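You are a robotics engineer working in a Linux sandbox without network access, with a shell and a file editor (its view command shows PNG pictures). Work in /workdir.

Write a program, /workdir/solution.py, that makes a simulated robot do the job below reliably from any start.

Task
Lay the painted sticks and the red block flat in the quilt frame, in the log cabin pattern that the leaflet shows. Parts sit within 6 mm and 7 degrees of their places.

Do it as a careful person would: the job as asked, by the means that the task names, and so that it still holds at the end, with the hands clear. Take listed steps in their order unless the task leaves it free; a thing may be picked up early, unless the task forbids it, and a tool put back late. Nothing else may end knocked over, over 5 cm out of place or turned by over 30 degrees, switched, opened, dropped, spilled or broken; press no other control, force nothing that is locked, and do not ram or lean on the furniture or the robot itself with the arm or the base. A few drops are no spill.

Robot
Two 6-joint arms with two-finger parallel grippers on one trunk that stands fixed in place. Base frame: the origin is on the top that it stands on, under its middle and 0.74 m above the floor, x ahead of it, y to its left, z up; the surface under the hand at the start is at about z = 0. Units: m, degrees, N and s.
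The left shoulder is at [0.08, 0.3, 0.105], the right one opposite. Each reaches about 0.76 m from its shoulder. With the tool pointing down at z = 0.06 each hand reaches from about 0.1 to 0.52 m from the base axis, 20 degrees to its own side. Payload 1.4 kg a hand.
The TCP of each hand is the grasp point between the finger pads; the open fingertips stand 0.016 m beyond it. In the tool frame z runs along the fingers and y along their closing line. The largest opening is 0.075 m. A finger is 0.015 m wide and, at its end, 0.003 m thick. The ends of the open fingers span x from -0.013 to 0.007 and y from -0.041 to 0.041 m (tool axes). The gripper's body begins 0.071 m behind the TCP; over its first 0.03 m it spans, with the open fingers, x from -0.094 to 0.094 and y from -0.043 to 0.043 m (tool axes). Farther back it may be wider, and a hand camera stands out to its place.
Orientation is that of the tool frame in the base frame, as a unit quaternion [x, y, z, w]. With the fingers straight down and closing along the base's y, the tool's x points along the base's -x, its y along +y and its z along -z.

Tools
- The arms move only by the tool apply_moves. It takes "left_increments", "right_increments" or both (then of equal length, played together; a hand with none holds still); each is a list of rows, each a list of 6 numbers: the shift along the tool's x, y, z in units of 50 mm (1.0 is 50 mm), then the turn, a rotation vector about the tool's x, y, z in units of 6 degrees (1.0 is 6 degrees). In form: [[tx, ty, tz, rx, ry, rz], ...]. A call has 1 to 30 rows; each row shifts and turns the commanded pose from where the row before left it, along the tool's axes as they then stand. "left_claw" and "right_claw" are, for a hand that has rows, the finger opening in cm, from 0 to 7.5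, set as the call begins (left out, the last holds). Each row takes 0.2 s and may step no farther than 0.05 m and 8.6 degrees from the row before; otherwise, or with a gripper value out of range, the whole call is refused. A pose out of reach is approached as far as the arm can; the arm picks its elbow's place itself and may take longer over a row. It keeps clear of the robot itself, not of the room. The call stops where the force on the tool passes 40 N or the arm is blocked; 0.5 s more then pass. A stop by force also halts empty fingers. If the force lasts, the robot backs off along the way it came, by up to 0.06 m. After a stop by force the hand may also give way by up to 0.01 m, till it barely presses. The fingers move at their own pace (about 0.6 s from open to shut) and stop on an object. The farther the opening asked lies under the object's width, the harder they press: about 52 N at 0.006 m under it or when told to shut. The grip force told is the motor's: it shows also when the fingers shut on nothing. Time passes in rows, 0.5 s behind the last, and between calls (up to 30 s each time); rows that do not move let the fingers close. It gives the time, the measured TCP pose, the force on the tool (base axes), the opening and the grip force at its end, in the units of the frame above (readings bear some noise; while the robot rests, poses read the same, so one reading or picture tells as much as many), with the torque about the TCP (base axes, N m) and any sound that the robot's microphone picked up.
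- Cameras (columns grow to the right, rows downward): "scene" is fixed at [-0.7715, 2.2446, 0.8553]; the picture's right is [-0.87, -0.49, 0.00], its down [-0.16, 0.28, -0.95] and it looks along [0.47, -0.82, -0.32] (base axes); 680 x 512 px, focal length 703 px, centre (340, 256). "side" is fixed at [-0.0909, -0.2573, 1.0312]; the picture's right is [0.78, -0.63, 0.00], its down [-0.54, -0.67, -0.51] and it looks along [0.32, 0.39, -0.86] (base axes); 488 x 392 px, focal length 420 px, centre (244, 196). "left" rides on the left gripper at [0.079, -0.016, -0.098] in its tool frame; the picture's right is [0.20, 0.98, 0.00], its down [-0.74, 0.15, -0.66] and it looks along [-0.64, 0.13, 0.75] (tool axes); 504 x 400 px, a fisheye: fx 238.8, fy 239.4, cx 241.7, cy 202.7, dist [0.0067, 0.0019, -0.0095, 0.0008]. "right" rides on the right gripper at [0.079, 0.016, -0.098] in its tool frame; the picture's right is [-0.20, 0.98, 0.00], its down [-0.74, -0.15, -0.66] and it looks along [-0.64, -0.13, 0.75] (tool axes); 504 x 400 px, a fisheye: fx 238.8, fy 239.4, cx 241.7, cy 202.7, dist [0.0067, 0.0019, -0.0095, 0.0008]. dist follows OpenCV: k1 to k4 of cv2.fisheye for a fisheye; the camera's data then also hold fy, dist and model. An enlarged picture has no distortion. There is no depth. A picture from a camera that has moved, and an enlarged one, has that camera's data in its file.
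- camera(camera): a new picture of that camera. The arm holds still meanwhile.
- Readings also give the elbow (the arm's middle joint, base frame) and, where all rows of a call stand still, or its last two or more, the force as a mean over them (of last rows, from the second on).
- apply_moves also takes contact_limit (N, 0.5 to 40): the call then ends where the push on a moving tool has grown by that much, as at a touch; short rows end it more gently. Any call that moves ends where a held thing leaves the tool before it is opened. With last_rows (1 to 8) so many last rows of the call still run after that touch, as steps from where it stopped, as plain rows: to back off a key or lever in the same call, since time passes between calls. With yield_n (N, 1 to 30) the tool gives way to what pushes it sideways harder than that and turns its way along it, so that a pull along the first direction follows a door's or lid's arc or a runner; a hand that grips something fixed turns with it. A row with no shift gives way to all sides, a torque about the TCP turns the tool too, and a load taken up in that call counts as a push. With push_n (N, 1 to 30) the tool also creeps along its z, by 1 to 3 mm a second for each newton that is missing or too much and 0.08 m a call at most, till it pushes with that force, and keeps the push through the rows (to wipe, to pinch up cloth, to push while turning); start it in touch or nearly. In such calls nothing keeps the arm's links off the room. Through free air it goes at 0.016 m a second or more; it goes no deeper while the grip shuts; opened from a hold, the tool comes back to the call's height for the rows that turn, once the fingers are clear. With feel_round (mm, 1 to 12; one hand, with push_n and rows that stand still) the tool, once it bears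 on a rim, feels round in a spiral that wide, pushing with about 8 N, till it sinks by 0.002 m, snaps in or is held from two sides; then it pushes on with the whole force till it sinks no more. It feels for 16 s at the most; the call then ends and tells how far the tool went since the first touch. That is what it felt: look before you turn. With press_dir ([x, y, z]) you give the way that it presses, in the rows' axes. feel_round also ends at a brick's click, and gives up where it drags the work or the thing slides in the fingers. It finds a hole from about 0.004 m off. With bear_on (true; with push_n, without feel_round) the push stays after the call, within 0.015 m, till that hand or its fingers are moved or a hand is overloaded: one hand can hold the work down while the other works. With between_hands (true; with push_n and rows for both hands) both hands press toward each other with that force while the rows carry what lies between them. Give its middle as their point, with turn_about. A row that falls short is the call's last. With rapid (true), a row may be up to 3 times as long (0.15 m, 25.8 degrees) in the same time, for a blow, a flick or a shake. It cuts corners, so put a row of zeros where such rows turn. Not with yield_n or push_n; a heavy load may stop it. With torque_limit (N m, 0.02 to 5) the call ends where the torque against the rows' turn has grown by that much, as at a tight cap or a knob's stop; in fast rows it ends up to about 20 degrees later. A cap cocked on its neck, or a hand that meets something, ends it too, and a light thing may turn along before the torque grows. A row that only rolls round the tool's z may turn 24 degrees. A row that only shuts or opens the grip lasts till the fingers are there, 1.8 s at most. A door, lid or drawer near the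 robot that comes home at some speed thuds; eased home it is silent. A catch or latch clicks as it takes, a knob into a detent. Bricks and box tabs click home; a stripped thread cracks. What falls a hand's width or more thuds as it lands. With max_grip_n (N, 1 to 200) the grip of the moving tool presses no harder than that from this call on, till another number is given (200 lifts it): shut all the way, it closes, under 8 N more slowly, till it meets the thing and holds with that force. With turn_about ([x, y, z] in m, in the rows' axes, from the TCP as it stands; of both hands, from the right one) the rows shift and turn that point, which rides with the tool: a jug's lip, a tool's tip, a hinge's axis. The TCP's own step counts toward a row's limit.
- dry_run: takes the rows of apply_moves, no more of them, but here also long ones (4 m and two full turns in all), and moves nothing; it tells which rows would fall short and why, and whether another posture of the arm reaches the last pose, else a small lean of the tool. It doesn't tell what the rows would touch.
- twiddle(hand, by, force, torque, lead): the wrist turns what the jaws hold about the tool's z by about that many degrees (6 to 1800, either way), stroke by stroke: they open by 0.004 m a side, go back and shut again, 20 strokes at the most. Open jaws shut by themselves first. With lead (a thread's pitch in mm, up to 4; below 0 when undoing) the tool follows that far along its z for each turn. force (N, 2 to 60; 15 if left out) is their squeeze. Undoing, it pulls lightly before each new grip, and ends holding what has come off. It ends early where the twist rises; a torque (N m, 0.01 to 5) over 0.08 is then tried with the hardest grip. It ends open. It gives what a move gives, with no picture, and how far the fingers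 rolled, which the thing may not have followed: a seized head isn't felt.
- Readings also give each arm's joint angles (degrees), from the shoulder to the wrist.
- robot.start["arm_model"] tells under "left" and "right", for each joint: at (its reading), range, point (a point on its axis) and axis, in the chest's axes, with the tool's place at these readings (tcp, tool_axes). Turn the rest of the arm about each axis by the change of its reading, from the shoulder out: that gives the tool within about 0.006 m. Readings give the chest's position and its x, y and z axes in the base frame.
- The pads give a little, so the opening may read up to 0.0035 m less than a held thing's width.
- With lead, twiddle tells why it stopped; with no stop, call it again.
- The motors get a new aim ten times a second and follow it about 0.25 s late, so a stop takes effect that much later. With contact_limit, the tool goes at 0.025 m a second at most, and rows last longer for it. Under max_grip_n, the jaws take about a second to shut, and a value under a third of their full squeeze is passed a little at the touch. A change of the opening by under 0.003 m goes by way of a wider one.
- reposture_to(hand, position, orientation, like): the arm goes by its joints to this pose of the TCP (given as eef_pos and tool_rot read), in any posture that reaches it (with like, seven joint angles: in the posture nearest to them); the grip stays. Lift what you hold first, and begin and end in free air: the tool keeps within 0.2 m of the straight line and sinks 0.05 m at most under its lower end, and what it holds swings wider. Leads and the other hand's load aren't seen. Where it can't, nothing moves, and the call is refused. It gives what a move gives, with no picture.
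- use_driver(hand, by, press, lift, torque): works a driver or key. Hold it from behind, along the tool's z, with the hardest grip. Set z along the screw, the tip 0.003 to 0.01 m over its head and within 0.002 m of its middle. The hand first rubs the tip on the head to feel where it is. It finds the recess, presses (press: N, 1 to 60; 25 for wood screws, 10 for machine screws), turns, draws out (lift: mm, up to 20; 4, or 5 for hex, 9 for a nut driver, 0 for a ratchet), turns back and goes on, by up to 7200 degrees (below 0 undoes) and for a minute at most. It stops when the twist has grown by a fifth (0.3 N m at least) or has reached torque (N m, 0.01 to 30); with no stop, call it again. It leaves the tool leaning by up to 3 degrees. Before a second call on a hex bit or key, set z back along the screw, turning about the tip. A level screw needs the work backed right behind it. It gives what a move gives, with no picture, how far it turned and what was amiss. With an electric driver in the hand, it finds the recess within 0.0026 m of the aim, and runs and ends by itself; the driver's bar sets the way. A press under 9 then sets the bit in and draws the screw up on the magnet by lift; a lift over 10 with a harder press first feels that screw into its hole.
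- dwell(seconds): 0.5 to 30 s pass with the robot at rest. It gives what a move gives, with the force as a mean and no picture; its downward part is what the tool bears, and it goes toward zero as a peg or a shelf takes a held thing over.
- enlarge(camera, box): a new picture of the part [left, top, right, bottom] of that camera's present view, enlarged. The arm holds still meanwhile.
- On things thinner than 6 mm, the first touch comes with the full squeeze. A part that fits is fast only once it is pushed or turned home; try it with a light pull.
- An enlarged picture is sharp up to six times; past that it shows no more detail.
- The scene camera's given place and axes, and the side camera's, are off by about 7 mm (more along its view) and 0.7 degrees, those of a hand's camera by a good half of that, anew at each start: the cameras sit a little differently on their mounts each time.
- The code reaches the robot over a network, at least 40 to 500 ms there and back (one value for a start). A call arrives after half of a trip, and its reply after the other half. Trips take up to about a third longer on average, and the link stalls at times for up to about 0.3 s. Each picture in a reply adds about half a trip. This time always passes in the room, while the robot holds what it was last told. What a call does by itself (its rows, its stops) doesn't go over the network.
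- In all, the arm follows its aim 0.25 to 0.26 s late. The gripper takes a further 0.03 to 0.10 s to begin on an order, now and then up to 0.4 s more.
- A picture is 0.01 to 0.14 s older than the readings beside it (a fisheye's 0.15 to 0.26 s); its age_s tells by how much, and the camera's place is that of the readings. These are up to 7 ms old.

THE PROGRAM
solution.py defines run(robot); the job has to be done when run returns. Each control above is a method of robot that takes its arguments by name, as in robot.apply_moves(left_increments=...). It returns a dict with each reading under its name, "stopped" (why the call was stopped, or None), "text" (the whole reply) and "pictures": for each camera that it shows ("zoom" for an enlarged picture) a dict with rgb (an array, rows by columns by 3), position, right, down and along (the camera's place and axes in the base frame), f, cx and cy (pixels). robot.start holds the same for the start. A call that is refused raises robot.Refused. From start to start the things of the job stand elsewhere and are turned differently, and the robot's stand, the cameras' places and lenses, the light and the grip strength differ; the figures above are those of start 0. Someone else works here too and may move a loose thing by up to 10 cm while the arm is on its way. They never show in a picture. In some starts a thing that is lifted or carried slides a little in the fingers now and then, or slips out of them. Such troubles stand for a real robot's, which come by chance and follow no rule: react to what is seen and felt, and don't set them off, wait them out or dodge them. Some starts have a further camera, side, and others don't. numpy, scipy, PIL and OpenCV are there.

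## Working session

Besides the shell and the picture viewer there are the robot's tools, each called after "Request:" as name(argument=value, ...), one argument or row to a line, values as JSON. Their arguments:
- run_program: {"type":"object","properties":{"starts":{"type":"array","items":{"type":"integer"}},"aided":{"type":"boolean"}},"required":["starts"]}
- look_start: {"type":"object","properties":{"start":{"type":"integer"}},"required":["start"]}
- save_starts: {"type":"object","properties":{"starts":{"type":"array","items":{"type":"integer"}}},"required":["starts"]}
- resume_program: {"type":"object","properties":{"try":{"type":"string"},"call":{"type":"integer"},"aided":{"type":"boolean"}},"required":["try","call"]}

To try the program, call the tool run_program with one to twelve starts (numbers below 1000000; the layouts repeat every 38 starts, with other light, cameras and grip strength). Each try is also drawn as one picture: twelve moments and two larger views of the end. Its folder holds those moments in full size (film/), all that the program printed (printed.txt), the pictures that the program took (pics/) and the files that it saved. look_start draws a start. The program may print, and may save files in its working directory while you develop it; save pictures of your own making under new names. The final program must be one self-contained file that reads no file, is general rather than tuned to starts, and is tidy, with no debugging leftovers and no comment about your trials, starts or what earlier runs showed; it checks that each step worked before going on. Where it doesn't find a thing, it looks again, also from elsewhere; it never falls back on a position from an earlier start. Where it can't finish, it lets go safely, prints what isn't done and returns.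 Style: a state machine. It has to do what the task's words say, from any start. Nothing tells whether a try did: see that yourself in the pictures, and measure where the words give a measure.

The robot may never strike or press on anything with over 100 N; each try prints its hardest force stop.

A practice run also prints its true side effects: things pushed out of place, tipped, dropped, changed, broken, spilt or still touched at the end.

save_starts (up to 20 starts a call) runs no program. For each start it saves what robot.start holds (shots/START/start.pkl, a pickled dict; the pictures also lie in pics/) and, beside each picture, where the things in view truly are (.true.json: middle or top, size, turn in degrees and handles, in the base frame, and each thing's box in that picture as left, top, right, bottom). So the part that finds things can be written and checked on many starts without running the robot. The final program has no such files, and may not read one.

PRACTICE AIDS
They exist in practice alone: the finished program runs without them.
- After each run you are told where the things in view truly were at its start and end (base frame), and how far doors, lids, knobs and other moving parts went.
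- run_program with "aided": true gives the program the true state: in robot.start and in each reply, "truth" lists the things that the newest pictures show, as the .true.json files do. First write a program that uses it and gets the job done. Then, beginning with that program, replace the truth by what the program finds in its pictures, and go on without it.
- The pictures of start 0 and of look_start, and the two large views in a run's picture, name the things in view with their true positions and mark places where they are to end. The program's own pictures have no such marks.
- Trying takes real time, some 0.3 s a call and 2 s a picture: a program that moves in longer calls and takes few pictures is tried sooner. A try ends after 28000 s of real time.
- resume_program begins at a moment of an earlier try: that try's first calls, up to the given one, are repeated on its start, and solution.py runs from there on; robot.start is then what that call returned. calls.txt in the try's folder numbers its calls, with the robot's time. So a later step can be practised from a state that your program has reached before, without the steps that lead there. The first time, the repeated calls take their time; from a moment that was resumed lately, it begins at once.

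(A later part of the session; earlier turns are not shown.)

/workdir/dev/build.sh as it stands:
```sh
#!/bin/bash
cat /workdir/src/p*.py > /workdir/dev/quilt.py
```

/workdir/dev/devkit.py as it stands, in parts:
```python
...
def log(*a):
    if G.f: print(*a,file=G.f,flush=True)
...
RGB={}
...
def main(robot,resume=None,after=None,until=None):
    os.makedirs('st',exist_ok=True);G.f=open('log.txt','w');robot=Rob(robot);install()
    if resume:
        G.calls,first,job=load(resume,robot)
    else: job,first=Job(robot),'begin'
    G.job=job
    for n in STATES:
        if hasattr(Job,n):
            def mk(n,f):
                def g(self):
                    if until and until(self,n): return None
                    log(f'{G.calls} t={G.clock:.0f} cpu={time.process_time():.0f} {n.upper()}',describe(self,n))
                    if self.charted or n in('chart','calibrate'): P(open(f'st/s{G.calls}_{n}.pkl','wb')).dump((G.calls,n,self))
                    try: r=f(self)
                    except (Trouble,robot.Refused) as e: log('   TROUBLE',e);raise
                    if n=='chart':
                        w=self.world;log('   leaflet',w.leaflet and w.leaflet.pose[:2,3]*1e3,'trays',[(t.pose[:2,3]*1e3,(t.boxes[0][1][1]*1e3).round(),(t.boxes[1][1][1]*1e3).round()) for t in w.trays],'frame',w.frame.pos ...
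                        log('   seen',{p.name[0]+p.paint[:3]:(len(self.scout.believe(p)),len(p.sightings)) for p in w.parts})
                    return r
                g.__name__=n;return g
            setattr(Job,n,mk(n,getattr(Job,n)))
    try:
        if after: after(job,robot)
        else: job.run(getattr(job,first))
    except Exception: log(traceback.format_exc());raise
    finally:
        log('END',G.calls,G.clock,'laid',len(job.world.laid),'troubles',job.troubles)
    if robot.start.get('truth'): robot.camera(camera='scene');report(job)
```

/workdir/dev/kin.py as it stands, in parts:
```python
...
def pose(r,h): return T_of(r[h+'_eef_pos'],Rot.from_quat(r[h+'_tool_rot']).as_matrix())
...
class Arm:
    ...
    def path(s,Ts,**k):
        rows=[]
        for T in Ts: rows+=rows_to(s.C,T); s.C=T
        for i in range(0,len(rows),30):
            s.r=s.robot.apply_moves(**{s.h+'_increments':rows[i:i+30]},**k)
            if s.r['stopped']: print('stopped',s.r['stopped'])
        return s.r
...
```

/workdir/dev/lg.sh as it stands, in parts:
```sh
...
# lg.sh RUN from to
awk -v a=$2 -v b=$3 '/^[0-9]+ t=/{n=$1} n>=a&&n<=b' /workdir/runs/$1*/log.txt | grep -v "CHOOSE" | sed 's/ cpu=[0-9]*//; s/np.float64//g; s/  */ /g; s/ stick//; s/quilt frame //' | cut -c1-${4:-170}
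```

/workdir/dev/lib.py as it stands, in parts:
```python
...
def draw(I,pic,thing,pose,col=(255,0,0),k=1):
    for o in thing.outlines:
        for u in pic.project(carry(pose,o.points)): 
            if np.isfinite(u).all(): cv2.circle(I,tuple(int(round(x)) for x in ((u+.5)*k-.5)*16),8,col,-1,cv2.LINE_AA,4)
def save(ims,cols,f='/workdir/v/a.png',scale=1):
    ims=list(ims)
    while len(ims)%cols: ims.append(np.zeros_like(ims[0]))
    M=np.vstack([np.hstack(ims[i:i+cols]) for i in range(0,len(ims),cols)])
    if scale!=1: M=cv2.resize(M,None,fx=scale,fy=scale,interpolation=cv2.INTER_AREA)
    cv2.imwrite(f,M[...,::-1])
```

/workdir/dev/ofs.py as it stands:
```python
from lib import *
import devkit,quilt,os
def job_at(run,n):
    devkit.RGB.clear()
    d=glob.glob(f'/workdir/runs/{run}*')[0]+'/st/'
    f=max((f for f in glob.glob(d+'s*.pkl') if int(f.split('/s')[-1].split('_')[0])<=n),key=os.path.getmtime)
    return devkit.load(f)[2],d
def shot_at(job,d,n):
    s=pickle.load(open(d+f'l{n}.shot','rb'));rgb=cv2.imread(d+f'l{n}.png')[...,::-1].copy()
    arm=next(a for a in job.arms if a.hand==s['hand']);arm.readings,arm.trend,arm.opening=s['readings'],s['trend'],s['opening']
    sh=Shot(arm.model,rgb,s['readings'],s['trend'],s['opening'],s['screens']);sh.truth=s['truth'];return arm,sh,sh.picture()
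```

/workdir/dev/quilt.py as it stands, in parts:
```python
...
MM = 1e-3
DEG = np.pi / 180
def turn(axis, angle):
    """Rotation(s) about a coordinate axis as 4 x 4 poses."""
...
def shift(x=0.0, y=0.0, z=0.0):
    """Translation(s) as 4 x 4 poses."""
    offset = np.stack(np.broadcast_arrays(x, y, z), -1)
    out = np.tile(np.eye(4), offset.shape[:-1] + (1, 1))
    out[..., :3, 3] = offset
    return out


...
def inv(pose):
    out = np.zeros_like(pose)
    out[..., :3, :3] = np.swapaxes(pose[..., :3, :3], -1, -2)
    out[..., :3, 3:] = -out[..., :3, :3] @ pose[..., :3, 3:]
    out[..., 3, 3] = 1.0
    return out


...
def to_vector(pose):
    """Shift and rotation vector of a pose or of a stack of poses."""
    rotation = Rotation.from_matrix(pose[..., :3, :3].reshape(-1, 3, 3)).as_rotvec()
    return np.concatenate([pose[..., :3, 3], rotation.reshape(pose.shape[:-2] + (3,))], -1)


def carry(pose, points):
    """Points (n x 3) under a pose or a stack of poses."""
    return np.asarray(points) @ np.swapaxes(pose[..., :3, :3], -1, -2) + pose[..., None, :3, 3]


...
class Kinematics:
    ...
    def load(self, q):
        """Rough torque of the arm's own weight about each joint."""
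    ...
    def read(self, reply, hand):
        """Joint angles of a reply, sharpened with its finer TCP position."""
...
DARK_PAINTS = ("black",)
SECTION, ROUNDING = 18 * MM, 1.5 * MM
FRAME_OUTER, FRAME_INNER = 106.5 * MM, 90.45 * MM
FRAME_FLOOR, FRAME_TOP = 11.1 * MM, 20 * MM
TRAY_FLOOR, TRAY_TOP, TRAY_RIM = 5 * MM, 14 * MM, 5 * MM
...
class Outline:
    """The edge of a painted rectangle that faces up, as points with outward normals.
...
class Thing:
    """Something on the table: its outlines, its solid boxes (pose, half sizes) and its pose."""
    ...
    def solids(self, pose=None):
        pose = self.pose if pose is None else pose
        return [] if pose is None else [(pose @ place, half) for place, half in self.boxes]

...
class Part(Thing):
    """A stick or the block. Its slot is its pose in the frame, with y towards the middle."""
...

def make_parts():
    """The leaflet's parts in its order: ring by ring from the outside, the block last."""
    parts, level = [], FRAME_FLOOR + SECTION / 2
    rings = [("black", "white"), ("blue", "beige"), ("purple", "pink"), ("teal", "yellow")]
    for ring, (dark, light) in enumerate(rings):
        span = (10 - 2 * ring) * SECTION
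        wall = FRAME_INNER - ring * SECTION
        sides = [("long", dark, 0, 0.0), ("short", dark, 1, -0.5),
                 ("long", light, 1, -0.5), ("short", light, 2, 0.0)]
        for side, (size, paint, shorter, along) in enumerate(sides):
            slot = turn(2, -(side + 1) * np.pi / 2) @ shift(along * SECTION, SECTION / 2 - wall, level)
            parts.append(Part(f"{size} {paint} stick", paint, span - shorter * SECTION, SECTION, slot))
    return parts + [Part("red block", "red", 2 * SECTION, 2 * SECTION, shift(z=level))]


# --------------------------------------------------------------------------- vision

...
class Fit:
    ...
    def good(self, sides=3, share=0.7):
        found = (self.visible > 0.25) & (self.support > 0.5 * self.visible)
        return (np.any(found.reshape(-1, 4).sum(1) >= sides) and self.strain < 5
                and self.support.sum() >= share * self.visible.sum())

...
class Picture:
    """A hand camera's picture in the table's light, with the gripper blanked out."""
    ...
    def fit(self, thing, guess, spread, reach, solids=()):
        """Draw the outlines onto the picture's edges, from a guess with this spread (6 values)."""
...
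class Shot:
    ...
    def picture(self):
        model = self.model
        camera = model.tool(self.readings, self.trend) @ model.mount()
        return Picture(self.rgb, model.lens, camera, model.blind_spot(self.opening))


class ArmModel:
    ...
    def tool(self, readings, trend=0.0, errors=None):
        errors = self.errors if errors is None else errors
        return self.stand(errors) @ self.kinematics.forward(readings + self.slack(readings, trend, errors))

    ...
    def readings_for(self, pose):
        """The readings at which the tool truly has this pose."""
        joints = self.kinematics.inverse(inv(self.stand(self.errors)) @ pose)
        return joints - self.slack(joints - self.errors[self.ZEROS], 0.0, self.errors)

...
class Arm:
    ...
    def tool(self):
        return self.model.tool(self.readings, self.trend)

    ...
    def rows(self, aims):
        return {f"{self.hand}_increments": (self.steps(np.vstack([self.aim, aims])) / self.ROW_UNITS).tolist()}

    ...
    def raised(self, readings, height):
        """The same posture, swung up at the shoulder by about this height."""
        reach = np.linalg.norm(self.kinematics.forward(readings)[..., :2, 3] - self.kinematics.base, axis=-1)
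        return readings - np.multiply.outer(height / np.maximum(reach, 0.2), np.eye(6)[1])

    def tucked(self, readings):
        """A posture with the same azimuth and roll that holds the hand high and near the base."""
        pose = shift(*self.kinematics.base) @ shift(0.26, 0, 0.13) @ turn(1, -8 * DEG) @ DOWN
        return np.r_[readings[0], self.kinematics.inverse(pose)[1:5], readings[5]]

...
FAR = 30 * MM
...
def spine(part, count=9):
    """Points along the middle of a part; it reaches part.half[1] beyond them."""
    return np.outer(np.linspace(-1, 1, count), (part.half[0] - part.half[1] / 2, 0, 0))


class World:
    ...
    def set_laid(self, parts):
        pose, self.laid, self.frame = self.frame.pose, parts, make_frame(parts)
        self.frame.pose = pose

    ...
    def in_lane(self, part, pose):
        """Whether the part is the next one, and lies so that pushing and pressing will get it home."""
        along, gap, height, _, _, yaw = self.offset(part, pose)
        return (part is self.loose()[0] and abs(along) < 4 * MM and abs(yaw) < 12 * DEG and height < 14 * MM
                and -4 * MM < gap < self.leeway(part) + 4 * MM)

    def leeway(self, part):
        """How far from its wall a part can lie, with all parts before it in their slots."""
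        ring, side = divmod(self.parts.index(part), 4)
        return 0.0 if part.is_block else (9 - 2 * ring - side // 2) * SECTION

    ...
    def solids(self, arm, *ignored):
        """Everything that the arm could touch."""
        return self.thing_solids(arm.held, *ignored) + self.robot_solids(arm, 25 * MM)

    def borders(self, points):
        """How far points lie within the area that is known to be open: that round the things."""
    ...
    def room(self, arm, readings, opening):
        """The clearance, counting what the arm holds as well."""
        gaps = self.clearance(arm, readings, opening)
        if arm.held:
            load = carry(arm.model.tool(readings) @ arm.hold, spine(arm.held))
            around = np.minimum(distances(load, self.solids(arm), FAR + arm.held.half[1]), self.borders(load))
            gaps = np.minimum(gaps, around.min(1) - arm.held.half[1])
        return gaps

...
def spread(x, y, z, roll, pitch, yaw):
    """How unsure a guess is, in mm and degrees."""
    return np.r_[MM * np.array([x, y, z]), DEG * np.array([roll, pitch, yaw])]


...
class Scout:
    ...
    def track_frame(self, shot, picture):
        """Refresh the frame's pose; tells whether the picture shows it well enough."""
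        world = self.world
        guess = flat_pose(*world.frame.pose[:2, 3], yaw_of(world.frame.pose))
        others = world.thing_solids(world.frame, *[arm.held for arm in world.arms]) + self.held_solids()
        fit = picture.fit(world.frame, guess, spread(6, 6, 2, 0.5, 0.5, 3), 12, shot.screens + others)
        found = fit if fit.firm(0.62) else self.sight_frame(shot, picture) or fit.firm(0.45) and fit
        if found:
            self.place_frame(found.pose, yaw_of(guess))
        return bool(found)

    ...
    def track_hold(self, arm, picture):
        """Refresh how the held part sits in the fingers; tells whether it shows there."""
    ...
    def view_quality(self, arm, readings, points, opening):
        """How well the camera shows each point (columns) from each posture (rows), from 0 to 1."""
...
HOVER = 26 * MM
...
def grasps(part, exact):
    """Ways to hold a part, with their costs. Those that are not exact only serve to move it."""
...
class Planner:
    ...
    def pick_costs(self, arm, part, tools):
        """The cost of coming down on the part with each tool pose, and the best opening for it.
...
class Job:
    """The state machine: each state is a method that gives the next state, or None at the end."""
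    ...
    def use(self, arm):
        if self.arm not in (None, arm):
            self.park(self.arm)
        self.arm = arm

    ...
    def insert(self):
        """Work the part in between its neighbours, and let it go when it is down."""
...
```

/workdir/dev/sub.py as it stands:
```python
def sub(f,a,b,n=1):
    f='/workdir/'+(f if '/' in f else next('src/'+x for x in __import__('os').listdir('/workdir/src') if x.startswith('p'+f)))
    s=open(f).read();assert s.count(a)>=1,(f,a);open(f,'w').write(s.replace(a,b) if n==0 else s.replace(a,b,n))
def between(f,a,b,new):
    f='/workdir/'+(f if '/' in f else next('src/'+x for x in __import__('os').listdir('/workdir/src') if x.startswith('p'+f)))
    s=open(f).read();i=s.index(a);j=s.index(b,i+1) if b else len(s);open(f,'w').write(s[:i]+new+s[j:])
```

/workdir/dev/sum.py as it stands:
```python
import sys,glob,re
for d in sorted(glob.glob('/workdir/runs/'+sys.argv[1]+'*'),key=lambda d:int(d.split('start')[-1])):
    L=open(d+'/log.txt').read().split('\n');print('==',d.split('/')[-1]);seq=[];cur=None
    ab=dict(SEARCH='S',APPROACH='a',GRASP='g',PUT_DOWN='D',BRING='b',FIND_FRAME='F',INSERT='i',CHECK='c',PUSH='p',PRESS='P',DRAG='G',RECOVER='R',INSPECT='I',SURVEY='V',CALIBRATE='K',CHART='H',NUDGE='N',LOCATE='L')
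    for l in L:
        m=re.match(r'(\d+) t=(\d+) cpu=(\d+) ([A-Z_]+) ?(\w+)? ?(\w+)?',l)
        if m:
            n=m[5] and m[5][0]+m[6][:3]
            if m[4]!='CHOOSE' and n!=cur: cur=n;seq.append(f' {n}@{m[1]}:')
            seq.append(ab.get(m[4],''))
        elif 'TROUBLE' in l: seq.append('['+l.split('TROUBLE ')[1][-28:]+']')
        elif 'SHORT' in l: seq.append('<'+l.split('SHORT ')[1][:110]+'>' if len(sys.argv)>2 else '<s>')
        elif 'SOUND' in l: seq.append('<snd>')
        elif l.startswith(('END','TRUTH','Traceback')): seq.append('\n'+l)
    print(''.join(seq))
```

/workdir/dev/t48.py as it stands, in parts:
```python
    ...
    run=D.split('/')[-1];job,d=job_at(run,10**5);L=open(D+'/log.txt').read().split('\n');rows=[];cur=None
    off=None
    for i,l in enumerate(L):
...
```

```bash
cd /workdir; grep -n "short teal" runs/020_start39/log.txt | head -3; awk '/PLAN short teal/{f=1} f' runs/020_start39/log.txt | grep -v "fit \|look\|CHOOSE" | sed 's/ cpu=[0-9]*//; s/  */ /g; s/ stick//' | cut -c1-210 | head -60
```

```text
723:762 t=1268 cpu=118 PLAN short teal stick 
746:786 t=1274 cpu=120 DRAG short teal stick at [ 130.7 -232.7    9. ] yaw 130
754:794 t=1286 cpu=122 RECOVER short teal stick 
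762 t=1268 PLAN short teal 
 dry right hand would fall short: row 20, 21, 22, 23, 24, 25, 26, 27, 28 (row 20: the arm would meet the robot's body; short by 0.012 m and 1.0 degrees; no
 dry right hand would fall short: row 20, 21 (row 20: the arm would meet the robot's body; short by 0.009 m and 0.0 degrees; no clear posture reaches the l
 dry right hand would fall short: row 20, 21, 22, 23, 24, 25, 26, 27, 28 (row 20: the arm would meet the robot's body; short by 0.016 m and 3.0 degrees; no
 dry right hand would fall short: row 20, 21, 22, 23, 24, 25, 26, 27, 28 (row 20: the arm would meet the robot's body; short by 0.011 m and 1.0 degrees; no
 dry right hand would fall short: row 20, 21 (row 20: the arm would meet the robot's body; short by 0.009 m and 0.0 degrees; no clear posture reaches the l
 dry right hand would fall short: row 20, 21 (row 20: the arm would meet the robot's body; short by 0.008 m and 0.0 degrees; no clear posture reaches the l
 dry right hand would fall short: row 21 (row 21: the arm would meet the robot's body; short by 0.029 m and 4.0 degrees; no clear posture reaches the last 
 dry right hand would fall short: row 21 (row 21: the arm would meet the robot's body; short by 0.021 m and 2.0 degrees; no clear posture reaches the last 
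 dry right hand would fall short: row 20, 21, 22, 23, 24, 25, 26, 27, 28 (row 20: the arm would meet the robot's body; short by 0.016 m and 3.0 degrees; no
 dry right hand would fall short: row 20, 21, 22, 23, 24, 25, 26, 27, 28 (row 20: the arm would meet the robot's body; short by 0.021 m and 5.0 degrees; no
 dry right hand would fall short: row 20, 21, 22, 23, 24, 25, 26, 27, 28 (row 20: the arm would meet the robot's body; short by 0.016 m and 3.0 degrees; no
 dry right hand would fall short: row 20, 21, 22, 23, 24, 25, 26, 27, 28 (row 20: the arm would meet the robot's body; short by 0.021 m and 6.0 degrees; no
 dry right hand would fall short: row 21 (row 21: the arm would meet the robot's body; short by 0.014 m and 1.0 degrees; no clear posture reaches the last 
 dry right hand would fall short: row 21, 22, 23, 24, 25, 26, 27, 28 (row 21: the arm would meet the robot's body; short by 0.03 m and 4.0 degrees; no clea
 dry right hand would fall short: row 21 (row 21: the arm would meet the robot's body; short by 0.016 m and 1.0 degrees; no clear posture reaches the last 
 dry right hand would fall short: row 21 (row 21: the arm would meet the robot's body; short by 0.022 m and 2.0 degrees; no clear posture reaches the last 
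 dry right hand would fall short: row 21 (row 21: the arm would meet the robot's body; short by 0.019 m and 2.0 degrees; no clear posture reaches the last 
 dry right hand would fall short: row 21 (row 21: the arm would meet the robot's body; short by 0.012 m and 2.0 degrees; no clear posture reaches the last 
 dry right hand would fall short: row 21 (row 21: the arm would meet the robot's body; short by 0.011 m and 1.0 degrees; no clear posture reaches the last 
 dry right hand would fall short: row 20, 21, 22, 23, 24, 25, 26, 27, 28 (row 20: the arm would meet the robot's body; short by 0.021 m and 6.0 degrees; no
 dry right hand would fall short: row 20, 21, 22, 23, 24, 25, 26, 27, 28 (row 20: the arm would meet the robot's body; short by 0.021 m and 5.0 degrees; no
 dry right hand would fall short: row 21 (row 21: the arm would meet the robot's body; short by 0.023 m and 2.0 degrees; no clear posture reaches the last 
786 t=1274 DRAG short teal at [ 130.7 -232.7 9. ] yaw 130
 dry left hand would fall short: row 28, 29, 30 (row 28: the arm would meet the other arm; short by 0.003 m and 1.0 degrees; no clear posture reaches the l
 dry left hand would fall short: row 30 (row 30: the arm would meet the other arm; short by 0.01 m and 3.0 degrees; no clear posture reaches the last pose 
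 dry left hand would fall short: row 30 (row 30: the arm would meet the other arm; short by 0.014 m and 3.0 degrees; no clear posture reaches the last pose
 dry left hand would fall short: row 30 (row 30: the arm would meet the other arm; short by 0.013 m and 3.0 degrees; no clear posture reaches the last pose
 dry left hand would fall short: row 28 (row 28: the arm would meet the other arm; short by 0.014 m and 2.0 degrees; no clear posture reaches the last pose
 TROUBLE the left arm has no free way
794 t=1286 RECOVER short teal 
 anchor 795 recover
795 t=1290 PLAN short teal 
 dry right hand would fall short: row 20, 21, 22, 23, 24, 25, 26, 27, 28 (row 20: the arm would meet the robot's body; short by 0.012 m and 1.0 degrees; no
 dry right hand would fall short: row 20, 21 (row 20: the arm would meet the robot's body; short by 0.009 m and 0.0 degrees; no clear posture reaches the l
 dry right hand would fall short: row 20, 21, 22, 23, 24, 25, 26, 27, 28 (row 20: the arm would meet the robot's body; short by 0.016 m and 3.0 degrees; no
 dry right hand would fall short: row 20, 21, 22, 23, 24, 25, 26, 27, 28 (row 20: the arm would meet the robot's body; short by 0.011 m and 1.0 degrees; no
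 dry right hand would fall short: row 21 (row 21: the arm would meet the robot's body; short by 0.029 m and 4.0 degrees; no clear posture reaches the last 
 dry right hand would fall short: row 20, 21 (row 20: the arm would meet the robot's body; short by 0.009 m and 0.0 degrees; no clear posture reaches the l
 dry right hand would fall short: row 20, 21, 22, 23, 24, 25, 26, 27, 28 (row 20: the arm would meet the robot's body; short by 0.017 m and 3.0 degrees; no
 dry right hand would fall short: row 21 (row 21: the arm would meet the robot's body; short by 0.025 m and 3.0 degrees; no clear posture reaches the last 
 dry right hand would fall short: row 20, 21, 22, 23, 24, 25, 26, 27, 28 (row 20: the arm would meet the robot's body; short by 0.016 m and 3.0 degrees; no
 dry right hand would fall short: row 21 (row 21: the arm would meet the robot's body; short by 0.022 m and 2.0 degrees; no clear posture reaches the last 
 dry right hand would fall short: row 21 (row 21: the arm would meet the robot's body; short by 0.022 m and 2.0 degrees; no clear posture reaches the last 
 dry right hand would fall short: row 21 (row 21: the arm would meet the robot's body; short by 0.011 m and 1.0 degrees; no clear posture reaches the last 
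 dry right hand would fall short: row 21 (row 21: the arm would meet the robot's body; short by 0.022 m and 2.0 degrees; no clear posture reaches the last 
 dry right hand would fall short: row 21 (row 21: the arm would meet the robot's body; short by 0.023 m and 2.0 degrees; no clear posture reaches the last 
 dry right hand would fall short: row 20, 21, 22, 23, 24, 25, 26, 27, 28 (row 20: the arm would meet the robot's body; short by 0.017 m and 3.0 degrees; no
 dry right hand would fall short: row 21, 22, 23, 24, 25, 26, 27, 28 (row 21: the arm would meet the robot's body; short by 0.03 m and 4.0 degrees; no clea
 dry right hand would fall short: row 21, 22, 23, 24, 25, 26, 27, 28 (row 21: the arm would meet the robot's body; short by 0.025 m and 3.0 degrees; no cle
 dry right hand would fall short: row 20, 21, 22, 23, 24, 25, 26, 27, 28 (row 20: the arm would meet the robot's body; short by 0.02 m and 4.0 degrees; no 
 dry right hand would fall short: row 21 (row 21: the arm would meet the robot's body; short by 0.023 m and 2.0 degrees; no clear posture reaches the last 
 dry right hand would fall short: row 21 (row 21: the arm would meet the robot's body; short by 0.019 m and 2.0 degrees; no clear posture reaches the last 
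 dry right hand would fall short: row 20, 21, 22, 23, 24, 25, 26, 27, 28 (row 20: the arm would meet the robot's body; short by 0.004 m and 1.0 degrees; no
 dry right hand would fall short: row 20, 21, 22, 23, 24, 25, 26, 27, 28 (row 20: the arm would meet the robot's body; short by 0.009 m and 1.0 degrees; no
 dry right hand would fall short: row 20, 21, 22, 23, 24, 25, 26, 27, 28 (row 20: the arm would meet the robot's body; short by 0.004 m and 1.0 degrees; no
820 t=1296 DRAG short teal at [ 130.8 -233.2 9. ] yaw 130
 dry left hand would fall short: row 28, 29, 30 (row 28: the arm would meet the other arm; short by 0.005 m and 0.0 degrees; no clear posture reaches the l
 dry left hand would fall short: row 29, 30 (row 29: the arm would meet the other arm; short by 0.01 m and 1.0 degrees; no clear posture reaches the last p
 dry left hand would fall short: row 30 (row 30: the arm would meet the other arm; short by 0.015 m and 3.0 degrees; no clear posture reaches the last pose
```

```bash
cd /workdir; python dev/sum.py 020 | sed -E 's/ [a-z]{4}@[0-9]+:(agD)?agbicpc\b//g' | cut -c1-420
```

```text
== 020_start38
VKH swhi@247:aSagbicpc sbei@446:S[it is not to be seen]RSGSGagDagbicpc syel@984:GGGGagDagbicpc rblo@1102:GGGGGGGG[no hand can get at it]RG[no hand can get at it]R
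END 1184 1907.9 laid 16 troubles 3
TRUTH n 15 worst mm/deg/tilt [470.8  33.    0. ]
== 020_start39
VKH lbla@121:aagDagbicpc sbla@189:aSagbicpc stea@762:G[the left arm has no free way]RG[the left arm has no free way]RG[the left arm has no free way]RG<s>[t arm fell short of its mark]RG<s>[t arm fell short of its mark]Rag<s>[t arm fell short of its mark]Rag[he right arm has no free way]Ra<s>g<s>[t arm fell short of its mark]Rag[he right arm has no free way]
END 1069 1464.7 laid 13 troubles 9
TRUTH n 15 worst mm/deg/tilt [544.1  81.    0. ]
== 020_start40
VKH sblu@337:ag[ngers came down on something]Rag[ngers came down on something]RagDagbicpc rblo@870:agDagbDagbDagbiPc
END 975 1596.1 laid 17 troubles 2
TRUTH n 15 worst mm/deg/tilt [2.2 1.  0. ]
== 020_start41
VKH<s> syel@798:agbicp[ngers came down on something]Rcpc rblo@851:agDagbiPc
END 911 1371.8 laid 17 troubles 1
TRUTH n 15 worst mm/deg/tilt [2.5 2.  0. ]
== 020_start42
VKH lpin@554:GagDagbicpc rblo@836:agbiPc
END 875 1418.6 laid 17 troubles 0
TRUTH n 15 worst mm/deg/tilt [2.2 0.  0. ]
== 020_start43
VKH ltea@650:ag[ngers came down on something]Raagbicpc stea@718:aGaaGaGagDagbicpc syel@886:agbicpcpc rblo@940:agbiPc
END 980 1760.8 laid 17 troubles 1
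TRUTH n 15 worst mm/deg/tilt [2. 2. 0.]
== 020_start44
VKH lpin@559:ag[0 mm, which is not its width]Raagbicpc lyel@771:GagDagbicpc rblo@914:agbiPc[t does not show in the frame]RS[it is not to be seen]RS[it is not to be seen]RS[it is not to be seen]RS[it is not to be seen]RS[it is not to be seen]RS[it is not to be seen]RS[it is not to be seen]
END 1333 2009.3 laid 16 troubles 9
TRUTH n 15 worst mm/deg/tilt [ 8.7  2.  33. ]
== 020_start46
VKH lbla@120:agbiD[it came down on something]Rbi[it did not go down]Rbicpc lpin@581:agbicpcpc syel@810:aagDagbicpc rblo@878:agbiPc
END 918 1599.0 laid 17 troubles 2
TRUTH n 15 worst mm/deg/tilt [2.5 0.  0. ]
== 020_start48
VKH spin@584:Gagbicpc syel@816:GagDagbicpc rblo@892:agbiPc[t does not show in the frame]RS[it is not to be seen]RS[it is not to be seen]RS[it is not to be seen]RS[it is not to be seen]RS[it is not to be seen]RS[it is not to be seen]RS[it is not to be seen]RS[it is not to be seen]
END 1369 2152.8 laid 16 troubles 9
TRUTH n 15 worst mm/deg/tilt [16.1 16.  53. ]
== 020_start49
VKH swhi@255:Sag[ngers came down on something]RagDagbicpc syel@847:ag<s>[t arm fell short of its mark]Rag[the left arm has no free way]RagDagbicpc rblo@973:agbiPc
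END 1014 1847.2 laid 17 troubles 3
TRUTH n 15 worst mm/deg/tilt [2.8 4.  0. ]
== 020_start51
VKH spur@514:GagDagbicpc rblo@870:agbiPc
END 912 1412.6 laid 17 troubles 0
TRUTH n 15 worst mm/deg/tilt [ 2.8  1.  90. ]
== 020_start53
VKH sbla@162:agbi[its first end did not dip in]Rbicpc sblu@354:agbicpcpc ltea@671:agbi[out of the right arm's reach]Rcpc lyel@784:agbicpcGcpc rblo@926:GagDagbiPc
END 1000 1697.6 laid 17 troubles 2
TRUTH n 15 worst mm/deg/tilt [ 2.9  3.  90. ]
```

```bash
cd /workdir; cp -r src src_020; cd dev; cat > e1.py <<'E'
from sub import *
# geometry
sub('30','SECTION, ROUNDING = 18 * MM, 1.5 * MM','MODULE, SECTION, ROUNDING = 18 * MM, 17.6 * MM, 1.5 * MM')
sub('30','FRAME_FLOOR, FRAME_TOP = 11.1 * MM','FRAME_FLOOR, FRAME_TOP = 11.2 * MM')
between('30','def make_parts():',None,'''def make_parts():
    """The leaflet's parts in its order: ring by ring from the outside, the block last."""
    parts, level = [], FRAME_FLOOR + SECTION / 2
    rings = [("black", "white"), ("blue", "beige"), ("purple", "pink"), ("teal", "yellow")]
    for ring, (dark, light) in enumerate(rings):
        longest = (9 - 2 * ring) * MODULE + SECTION
        wall = FRAME_INNER - ring * SECTION
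        sides = [("long", dark, 0, 0.0), ("short", dark, 1, -0.5),
                 ("long", light, 1, -0.5), ("short", light, 2, 0.0)]
        for side, (size, paint, shorter, along) in enumerate(sides):
            slot = turn(2, -(side + 1) * np.pi / 2) @ shift(along * MODULE, SECTION / 2 - wall, level)
            parts.append(Part(f"{size} {paint} stick", paint, longest - shorter * MODULE, SECTION, slot))
    return parts + [Part("red block", "red", MODULE + SECTION, MODULE + SECTION, shift(z=level))]


''')
sub('70','and -4 * MM < gap <','and -7 * MM < gap <')
sub('70','(9 - 2 * ring - side // 2) * SECTION','(9 - 2 * ring - side // 2) * MODULE')
sub('70','''        """The clearance, counting what the arm holds as well."""''','''        """The clearance, counting what the arm holds as well; that may droop."""''')
sub('70','''            gaps = np.minimum(gaps, around.min(1) - arm.held.half[1])
''','''            droop = 0.1 * np.linalg.norm(carry(arm.hold, spine(arm.held)), axis=1)
            gaps = np.minimum(gaps, (around - droop).min(1) - arm.held.half[1])
''')
sub('70','FAR + arm.held.half[1]), self.borders(load))','2 * FAR), self.borders(load))')
sub('75','spread(6, 6, 2, 0.5, 0.5, 3), 12','spread(6, 6, 1.2, 0.5, 0.5, 3), 12')
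E
python e1.py; ./build.sh; cat > t50.py <<'E'
# in-hand fits over all shots of run 020: which sides are found, with the top outline and with the silhouette
from ofs import *
import re,collections
np.set_printoptions(precision=1)
out=collections.defaultdict(list);new={p.name:p for p in make_parts()}
for D in sorted(glob.glob('../runs/020_*'))[::2]:
    run=D.split('/')[-1];L=open(D+'/log.txt').read().split('\n');state=None
    for l in L:
        m=re.match(r'(\d+) t=\d+ cpu=\d+ (\w+)',l)
        if m: state,n0=m[2],int(m[1]);first=True
        if l.strip().startswith('look') and state=='INSERT' and first:
            first=False;n=int(l.split()[1]);d=D+'/st/';devkit.RGB.clear();job=devkit.load(d+f's{n0}_insert.pkl')[2];arm,sh,pic=shot_at(job,d,n)
            p=new[arm.held.name];g=arm.tool@arm.hold;row=[]
            eye=pic.camera[:3,3]
            alike=[(shift(*0.8*(eye-q.pose[:3,3]))@q.pose,0.2*(q.half+3*MM)) for q in job.world.parts if q.paint==p.paint and q.name!=p.name and q.pose is not None]
            for depth in (0,SECTION):
                t=Thing('x',[Outline(*p.half,p.paint,ROUNDING,depth)],p.boxes)
                f=pic.fit(t,g,spread(3,.7,.7,.7,.6,.6),6,alike);row+=[f.support[[0,2]].max(),f.support[[0,2]].sum()/(f.visible[[0,2]].sum()+.01),f.support[[1,3]].sum()/(f.visible[[1,3]].sum()+.01),to_vector(inv(g)@f.pose)[0]*1e3]
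            out[p.name].append(row)
for k,v in out.items():
    v=np.array(v);print('%-20s'%k,'top: end',v[:,0],'side %.2f'%v[:,2].mean(),'| sil: end',v[:,4],'side %.2f'%v[:,6].mean(),'dx',v[:,3],v[:,7])
E
python t50.py
```

```text
long black stick     top: end [1.  1.  0.  0.8 1.  0.2] side 0.78 | sil: end [1.  1.  0.  1.  1.  0.2] side 0.96 dx [-0.2  0.3 -0.  -0.7 -0.3 -0.2] [ 0.  -0.1 -0.  -0.2 -0.  -0.3]
short black stick    top: end [1. 0. 1. 0. 0. 0.] side 0.70 | sil: end [0. 0. 0. 0. 0. 0.] side 0.93 dx [ 0.  -0.   0.2  0.   0.   0. ] [ 0. -0. -0.  0. -0. -0.]
long white stick     top: end [1.  1.  0.5 0.  1.  1. ] side 0.93 | sil: end [1. 1. 1. 0. 1. 1.] side 0.88 dx [-0.2 -0.1 -0.7  0.  -0.2 -0.3] [-0.1 -0.6 -0.3 -0.   0.6 -0.6]
short white stick    top: end [1.  1.  1.  1.  0.7 1. ] side 0.95 | sil: end [0.7 1.  0.8 1.  1.  1. ] side 0.85 dx [ 0.3 -1.7 -0.1 -0.2  3.3 -0. ] [-0.1 -0.7 -0.1  0.2  0.1  0.4]
long blue stick      top: end [0.3 0.7 1.  0.7 1.  1. ] side 0.89 | sil: end [1. 1. 1. 1. 1. 1.] side 0.96 dx [-0.2 -1.8  0.2 -0.8 -0.  -0.2] [ 0.  -0.2  0.3 -0.3 -0.1 -0.4]
short blue stick     top: end [1.  1.  1.  0.8 1.  1. ] side 0.82 | sil: end [1. 1. 1. 0. 1. 1.] side 0.99 dx [ 0.2 -0.8 -0.   0.1  0.  -0.5] [-0.  -0.9 -0.   0.  -0.1 -0.5]
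long beige stick     top: end [1. 1. 1. 1. 1. 1.] side 0.94 | sil: end [1.  1.  0.8 0.8 0.8 0.8] side 0.72 dx [-0.   0.  -0.1 -0.   0.   0. ] [ 0.1 -0.4  0.2 -0.3 -0.4  1. ]
short beige stick    top: end [1.  1.  1.  1.  0.8 1. ] side 0.92 | sil: end [0.8 1.  0.5 0.5 1.  0. ] side 0.70 dx [-0.2  0.  -0.  -0.1 -3.7 -0.1] [ 0.   1.8 -0.2 -0.4 -0.1  0. ]
long purple stick    top: end [1.  0.8 1.  1.  1.  1. ] side 0.70 | sil: end [0.8 1.  1.  0.8 1.  1. ] side 0.89 dx [-0.6 -0.4  0.2  0.6  0.3 -0.4] [-0.9 -0.1  0.6  0.6  0.2 -0.4]
short purple stick   top: end [1.  1.  1.  0.  0.8 1. ] side 0.82 | sil: end [1. 1. 1. 1. 1. 1.] side 0.93 dx [-0.1  0.4  0.1 -0.  -1.3 -1.6] [-0.3  0.4  0.4  1.3 -1.  -1.5]
long pink stick      top: end [1.  1.  0.8 0.8 0.8 1. ] side 0.92 | sil: end [1.  0.8 1.  0.7 1.  1. ] side 0.81 dx [ 0.3 -0.1 -0.1  0.1 -1.   0.1] [-0.1 -0.6 -0.5  0.4 -0.1  0.3]
short pink stick     top: end [1.  0.8 0.7 1.  1.  0.8] side 0.94 | sil: end [0.8 0.8 1.  0.7 1.  1. ] side 0.68 dx [-0.1 -0.1 -0.1 -0.1 -0.1  0.1] [-0.4  1.   0.1 -0.2 -0.2  0.2]
long teal stick      top: end [0.8 1.  1.  0.8 1.  1. ] side 0.67 | sil: end [1. 1. 1. 1. 1. 1.] side 0.97 dx [-0.1  0.2  0.2  0.2  0.7  0.7] [-0.8  0.1  0.1 -0.6  0.7  0.6]
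short teal stick     top: end [1.  0.8 0.7 0.3 1.  0.8] side 0.71 | sil: end [1.  1.  0.5 1.  1.  0.8] side 0.93 dx [-1.5  0.2 -0.4  0.8 -0.4  0.4] [-1.2 -1.4 -0.4  1.7 -0.3  0.6]
long yellow stick    top: end [1.  0.5 0.8 1.  0.8 0.7] side 0.78 | sil: end [1.  0.8 0.8 1.  0.8 0.5] side 0.62 dx [ 0.1 -1.2 -0.8  0.1  0.6  0.6] [-0.1 -0.1 -0.1 -0.   0.9  0.6]
short yellow stick   top: end [1.  0.  0.  0.8 0.  0. ] side 0.16 | sil: end [1.  0.5 0.7 0.8 0.7 0.7] side 0.19 dx [ 1.1  0.   0.  -0.6  0.   0. ] [ 0.3  0.3  3.9 -1.3  0.9  2.1]
red block            top: end [1.  0.8 1.  0.9 1. ] side 0.93 | sil: end [1.  0.9 1.  1.  1. ] side 0.98 dx [ 0.1 -0.7  0.2  0.3  0.1] [ 0.2 -0.6  0.3  0.3 -0.1]
```

```bash
cd /workdir/dev; cat > e2.py <<'E'
from sub import *
between('75','    def track_hold(','    def view_quality(','''    def track_hold(self, arm, picture):
        """Refresh how the held part sits in the fingers, where it may have slid or drooped."""
        part, eye, guess = arm.held, picture.camera[:3, 3], arm.tool @ arm.hold
        outlines = [Outline(*part.half, part.paint, ROUNDING, depth) for depth in (0.0, SECTION)]
        shape = Thing(part.name, outlines, part.boxes)
        # Its edges cannot be told from its twin's; a small copy of that, close to the eye, blanks them out.
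        twins = [(shift(*0.8 * (eye - pose[:3, 3])) @ pose, 0.2 * (half + 3 * MM))
                 for other in self.world.parts if other.paint == part.paint and other is not part
                 for pose, half in other.solids()]
        fit = picture.fit(shape, guess, spread(3, 0.7, 0.7, 0.7, 0.6, 0.6), 6, twins)
        slid = picture.fit(shape, guess, spread(10, 1, 2, 1, 6, 1), 20, twins)
        if slid.good(3, 0.65) and slid.support.sum() > fit.support.sum() + 0.8:
            fit = slid
        if fit.good(2, 0.55):
            arm.hold = inv(arm.tool) @ fit.pose

''')
E
python e2.py; ./build.sh; cat > t51.py <<'E'
from ofs import *
import re,collections
np.set_printoptions(precision=1)
out=collections.defaultdict(list);new={p.name:p for p in make_parts()}
OFF=[(0,0),(5,0),(-5,0),(10,0),(-10,0),(0,8),(0,-8)]
for D in sorted(glob.glob('../runs/020_*'))[int(sys.argv[1])::2]:
    run=D.split('/')[-1];L=open(D+'/log.txt').read().split('\n');state=None
    for l in L:
        m=re.match(r'(\d+) t=\d+ cpu=\d+ (\w+)',l)
        if m: state,n0=m[2],int(m[1]);first=True
        if l.strip().startswith('look') and state=='INSERT' and first:
            first=False;n=int(l.split()[1]);d=D+'/st/';devkit.RGB.clear();job=devkit.load(d+f's{n0}_insert.pkl')[2];arm,sh,pic=shot_at(job,d,n)
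            job.world.parts=[new[p.name] if p is arm.held else p for p in job.world.parts];arm.held=new[arm.held.name];h=arm.hold;row=[]
            for dx,dp in OFF:
                arm.hold=turn(1,dp*DEG)@h@shift(dx*MM);job.scout.track_hold(arm,pic);v=to_vector(inv(h)@arm.hold)*U;row.append((v[0],v[4]))
            out[arm.held.name].append(row)
            if abs(row[0][0])>2.5 or abs(row[0][1])>3: print('alarm',run,n,arm.held.name,np.array(row[0]))
for k,v in out.items():
    v=np.array(v);print('%-20s'%k,len(v),'ok',((abs(v[...,0])<2.5)&(abs(v[...,1])<3)).sum(0))
E
python t51.py 0 > /tmp/a0 & python t51.py 1 > /tmp/a1; wait; paste /tmp/a0 /tmp/a1 | grep -v alarm | cut -c1-140; grep -h alarm /tmp/a0 /tmp/a1
```

```text
long black stick     6 ok [5 4 3 0 2 4 3]	short black stick    7 ok [7 1 1 1 1 0 0]
short black stick    6 ok [6 1 0 1 0 1 0]	long white stick     6 ok [6 5 4 3 1 4 0]
long white stick     6 ok [6 5 5 0 3 3 1]	short white stick    6 ok [6 4 3 2 3 5 0]
short white stick    6 ok [5 4 4 2 0 3 1]	long blue stick      6 ok [6 6 5 6 5 6 6]
long blue stick      6 ok [6 6 6 4 3 5 4]	short blue stick     6 ok [6 4 4 4 1 3 1]
short blue stick     6 ok [6 5 5 3 3 5 5]	long beige stick     6 ok [6 3 4 5 3 2 5]
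long beige stick     6 ok [6 4 4 4 4 2 3]	short beige stick    6 ok [5 3 1 0 0 0 3]
short beige stick    6 ok [6 0 1 0 0 1 0]	long purple stick    6 ok [6 5 5 4 5 5 5]
long purple stick    6 ok [6 4 5 4 5 5 4]	short purple stick   6 ok [6 5 6 4 2 5 4]
short purple stick   6 ok [6 5 4 4 4 4 3]	long pink stick      6 ok [6 5 6 5 5 4 4]
long pink stick      6 ok [6 5 5 5 5 5 4]	short pink stick     6 ok [6 4 5 3 4 3 1]
short pink stick     6 ok [6 5 5 3 3 2 3]	long teal stick      6 ok [5 4 4 4 4 4 4]
long teal stick      6 ok [6 6 6 6 5 4 3]	short teal stick     5 ok [5 4 5 3 3 3 4]
short teal stick     6 ok [5 2 4 2 2 2 2]	long yellow stick    5 ok [5 1 3 1 1 1 1]
long yellow stick    6 ok [6 6 3 2 3 1 1]	short yellow stick   5 ok [5 0 0 0 0 0 0]
short yellow stick   6 ok [6 0 1 0 0 0 0]	red block            5 ok [5 3 2 0 0 0 0]
red block            5 ok [5 4 2 0 0 0 0]	
alarm 020_start40 760 short teal stick [-5.   2.3]
alarm 020_start42 144 long black stick [ 6.8 -1.8]
alarm 020_start44 278 short white stick [ 0.3 -3.1]
alarm 020_start43 698 long teal stick [ 6.7 -1.7]
alarm 020_start46 474 short beige stick [2.5 0.1]
```

```bash
cd /workdir/dev; sed -i 's/    off=None/    off=state=part=None/' t48.py; python t48.py 2>&1 | cut -c1-330
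```

```text
020_start38 19 ptp med 2.8 [('long white s', array([ 3.7, -0.7, -1.1, -1.4])), ('short blue s', array([-6.2, -1.5, -1.1, -0.8])), ('long beige s', array([6.8, 1.7, 2.9, 2.8]))]
020_start39 19 ptp med 1.1 []
020_start40 23 ptp med 2.5 [('short white ', array([-1.4,  2.1,  2. ,  3.5])), ('long pink st', array([-5.2,  0.1,  0.1, -0.5])), ('short yellow', array([-1.7,  3. ,  4.1,  5. ]))]
020_start41 20 ptp med 3.4 [('long white s', array([ 5.8, -2.2,  0.1, -0.4])), ('short white ', array([-4.8,  1.4])), ('long beige s', array([ 3.5, -2.3, -1.8, -1.9])), ('short purple', array([4. , 9. , 8.4, 8.7])), ('long pink st', array([-3.6, -0.7,  1. ,  2.4])), ('short pink s', array([-7. ,  2.4,  2.8,  2.7])), ('long yello
020_start42 18 ptp med 3.3 [('long purple ', array([ 4.8, -0.6, -0.5, -1.3])), ('short purple', array([7.1, 1.8, 1. , 1.7])), ('long teal st', array([7.1, 1.4, 1.9, 2.1])), ('short yellow', array([-6.7, -1.1, -0.7, -0.9]))]
020_start43 19 ptp med 1.3 []
020_start44 21 ptp med 1.9 [('red block', array([-5.1,  0.1, -2.4, -1.5]))]
020_start46 18 ptp med 3.6 [('short white ', array([8.2, 2.2, 2.5, 2.4])), ('short beige ', array([-3.5, -9.2, -8.4, -8. ])), ('short purple', array([-6. , -0.4, -1.3, -1. ])), ('long pink st', array([ 2.4, -2.4, -1.5, -1.3])), ('red block', array([-4.3,  2.1,  1.7,  0.6]))]
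020_start48 19 ptp med 2.0 [('long blue st', array([ 5.5, -0.1, -0.2, -0.4])), ('short teal s', array([ 2.4, -3.2]))]
020_start49 23 ptp med 3.0 [('long white s', array([-10.8, -16.5, -16.2, -15.9])), ('long beige s', array([-15.3, -10.4])), ('short pink s', array([-1.8,  2.5,  3.4,  3.5]))]
020_start51 19 ptp med 2.0 [('long blue st', array([ 3.5, -1.7, -1. , -0.9])), ('long purple ', array([ 2.8, -2. , -2.1, -2.3]))]
020_start53 20 ptp med 1.8 []
```

```bash
cd /workdir/dev; cat > t52.py <<'E'
from ofs import *
np.set_printoptions(precision=1);new={p.name:p for p in make_parts()};ims=[]
F=Picture.fit;got=[]
def fit(s,*a): r=F(s,*a);got.append((a[0],r));return r
Picture.fit=fit
for run,n in [('020_start40',760),('020_start42',144),('020_start43',698)]:
    d=f'../runs/{run}/st/';n0=max(int(f.split('/s')[-1].split('_')[0]) for f in glob.glob(d+'s*_insert.pkl') if int(f.split('/s')[-1].split('_')[0])<=n)
    devkit.RGB.clear();job=devkit.load(d+f's{n0}_insert.pkl')[2];arm,sh,pic=shot_at(job,d,n)
    job.world.parts=[new[p.name] if p is arm.held else p for p in job.world.parts];arm.held=new[arm.held.name];got.clear();job.scout.track_hold(arm,pic)
    I=cv2.resize(sh.rgb,None,fx=2,fy=2,interpolation=cv2.INTER_CUBIC)
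    for (t,r),c in zip(got,[(0,255,0),(255,0,0)]): draw(I,pic,arm.held,r.pose,c,2);print(r.visible,r.support)
    ims.append(I[130:650,250:750])
save(ims,3)
E
python t52.py
```

```text
[1.  0.1 0.7 0.1 1.  0.4 0.7 0.1] [1.  0.  0.7 0.1 0.  0.3 0.7 0.1]
[1.  0.1 0.7 0.1 1.  0.4 0.7 0.1] [1.  0.  0.7 0.1 1.  0.4 0.7 0.1]
[0.  0.6 0.5 0.4 0.  0.6 0.5 0.5] [0.  0.6 0.  0.3 0.  0.6 0.  0.4]
[0.  0.6 1.  0.4 0.  0.6 1.  0.4] [0.  0.6 1.  0.2 0.  0.6 0.8 0.3]
[0.5 0.2 1.  0.1 0.5 0.2 1.  0.4] [0.5 0.2 0.3 0.  0.5 0.2 0.  0.4]
[0.5 0.2 1.  0.1 0.5 0.2 1.  0.4] [0.5 0.2 0.7 0.  0.5 0.2 1.  0.4]
```

View /workdir/v/a.png

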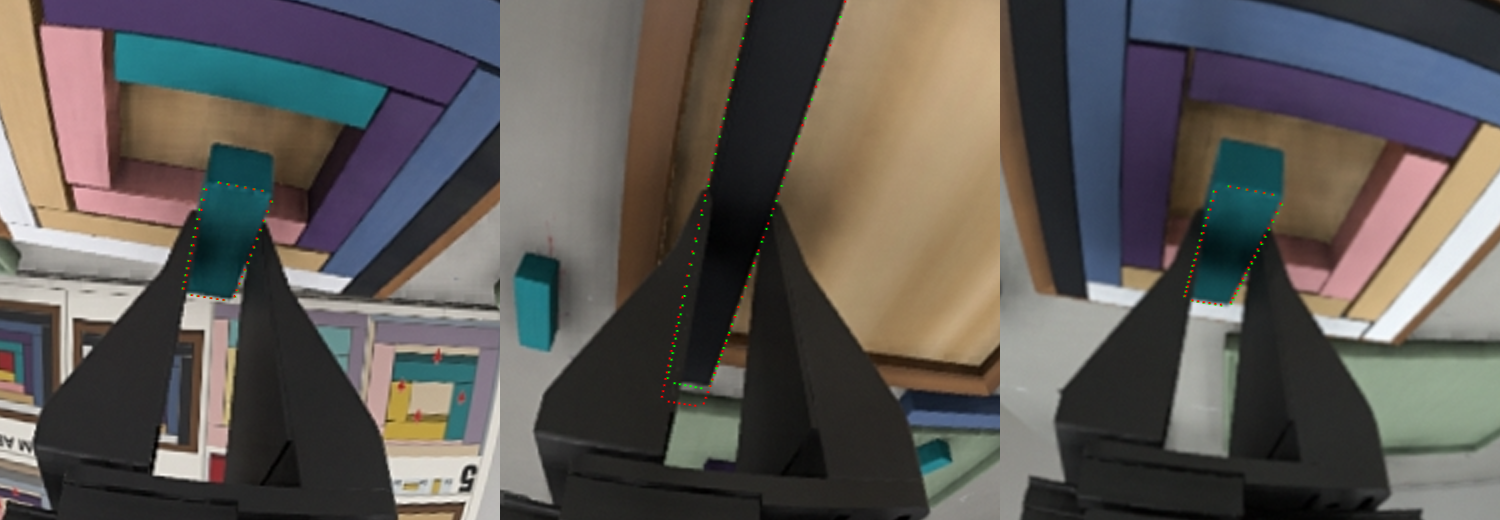

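```bash
cd /workdir; cat >> dev/devkit.py <<'E'
def refresh(job):
    """bring an old pickled job up to the present classes"""
    fresh=Job(job.robot.__class__(type('R',(),dict(start=pickle.load(open('/workdir/shots/0/start.pkl','rb')),Refused=Exception))))
    for a,b in [(job,fresh),(job.world,fresh.world),(job.planner,fresh.planner),(job.scout,fresh.scout)]:
        for k,v in b.__dict__.items(): a.__dict__.setdefault(k,v)
    for p,q in zip(job.world.parts,fresh.world.parts):
        keep={k:getattr(p,k) for k in('pose','sightings')};p.__dict__.update(q.__dict__);p.__dict__.update(keep)
    job.world.set_laid(job.world.laid)
E
sed -i 's/        G.calls,first,job=load(resume,robot)/        G.calls,first,job=load(resume,robot);refresh(job)/' dev/devkit.py
cat > solution.py <<'E'
import sys
sys.path.insert(0,'/workdir/dev')
import devkit
from quilt import *
def after(job,robot):
    P=job.planner;part=job.part;w=job.world
    held_by,base=grasps(part,False);tools=part.pose@held_by
    for arm in job.arms[::-1]:
        c,o=P.pick_costs(arm,part,tools);c=c+base;job.use(arm);print(arm.hand,np.isfinite(c).sum())
        for k in range(16):
            i=c.argmin()
            if not np.isfinite(c[i]): break
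            c0=c[i];ap=((tools-tools[i])**2).sum(1);c=c+4*np.exp(-ap[:,:3].sum(1)/0.15);c[i]=np.inf
            g=arm.model.readings_for(tools[i]);above=[arm.tucked(e*(0.6,1,1,1,1,1)) for e in (arm.readings,g)]
            ways=[*above,arm.model.readings_for(shift(z=HOVER)@tools[i]),arm.raised(g,HOVER),g]+[g+DEG*np.array(d) for d in[(0,0,1.5,0,0,0),(0,0,0,1.5,0,0),(0,0,-1.5,0,0,0),(0,0,0,-1.5,0,0),(1.5,0,0,0,0,0),(-1.5,0,0,0,0,0)]]
            t=robot.dry_run(**arm.rows(np.array(ways)))['text']
            print('%.1f'%c0,(g/DEG).round(),t[t.find('row'):][:75] if 'would fall' in t else 'ok')
def run(robot):
    devkit.main(robot,resume='/workdir/runs/020_start39/st/s762_plan.pkl',after=after)
E
ls runs/020_start39/st/s762*; grep -n "^762\|^ *762" runs/020_start39/calls.txt | head -3; ls runs/020_start39
```

```text
runs/020_start39/st/s762_choose.pkl
runs/020_start39/st/s762_plan.pkl
762:762 1268.5 s camera
calls.txt
film
film.png
log.txt
moves.pkl
pics
printed.txt
solution.py
st
```

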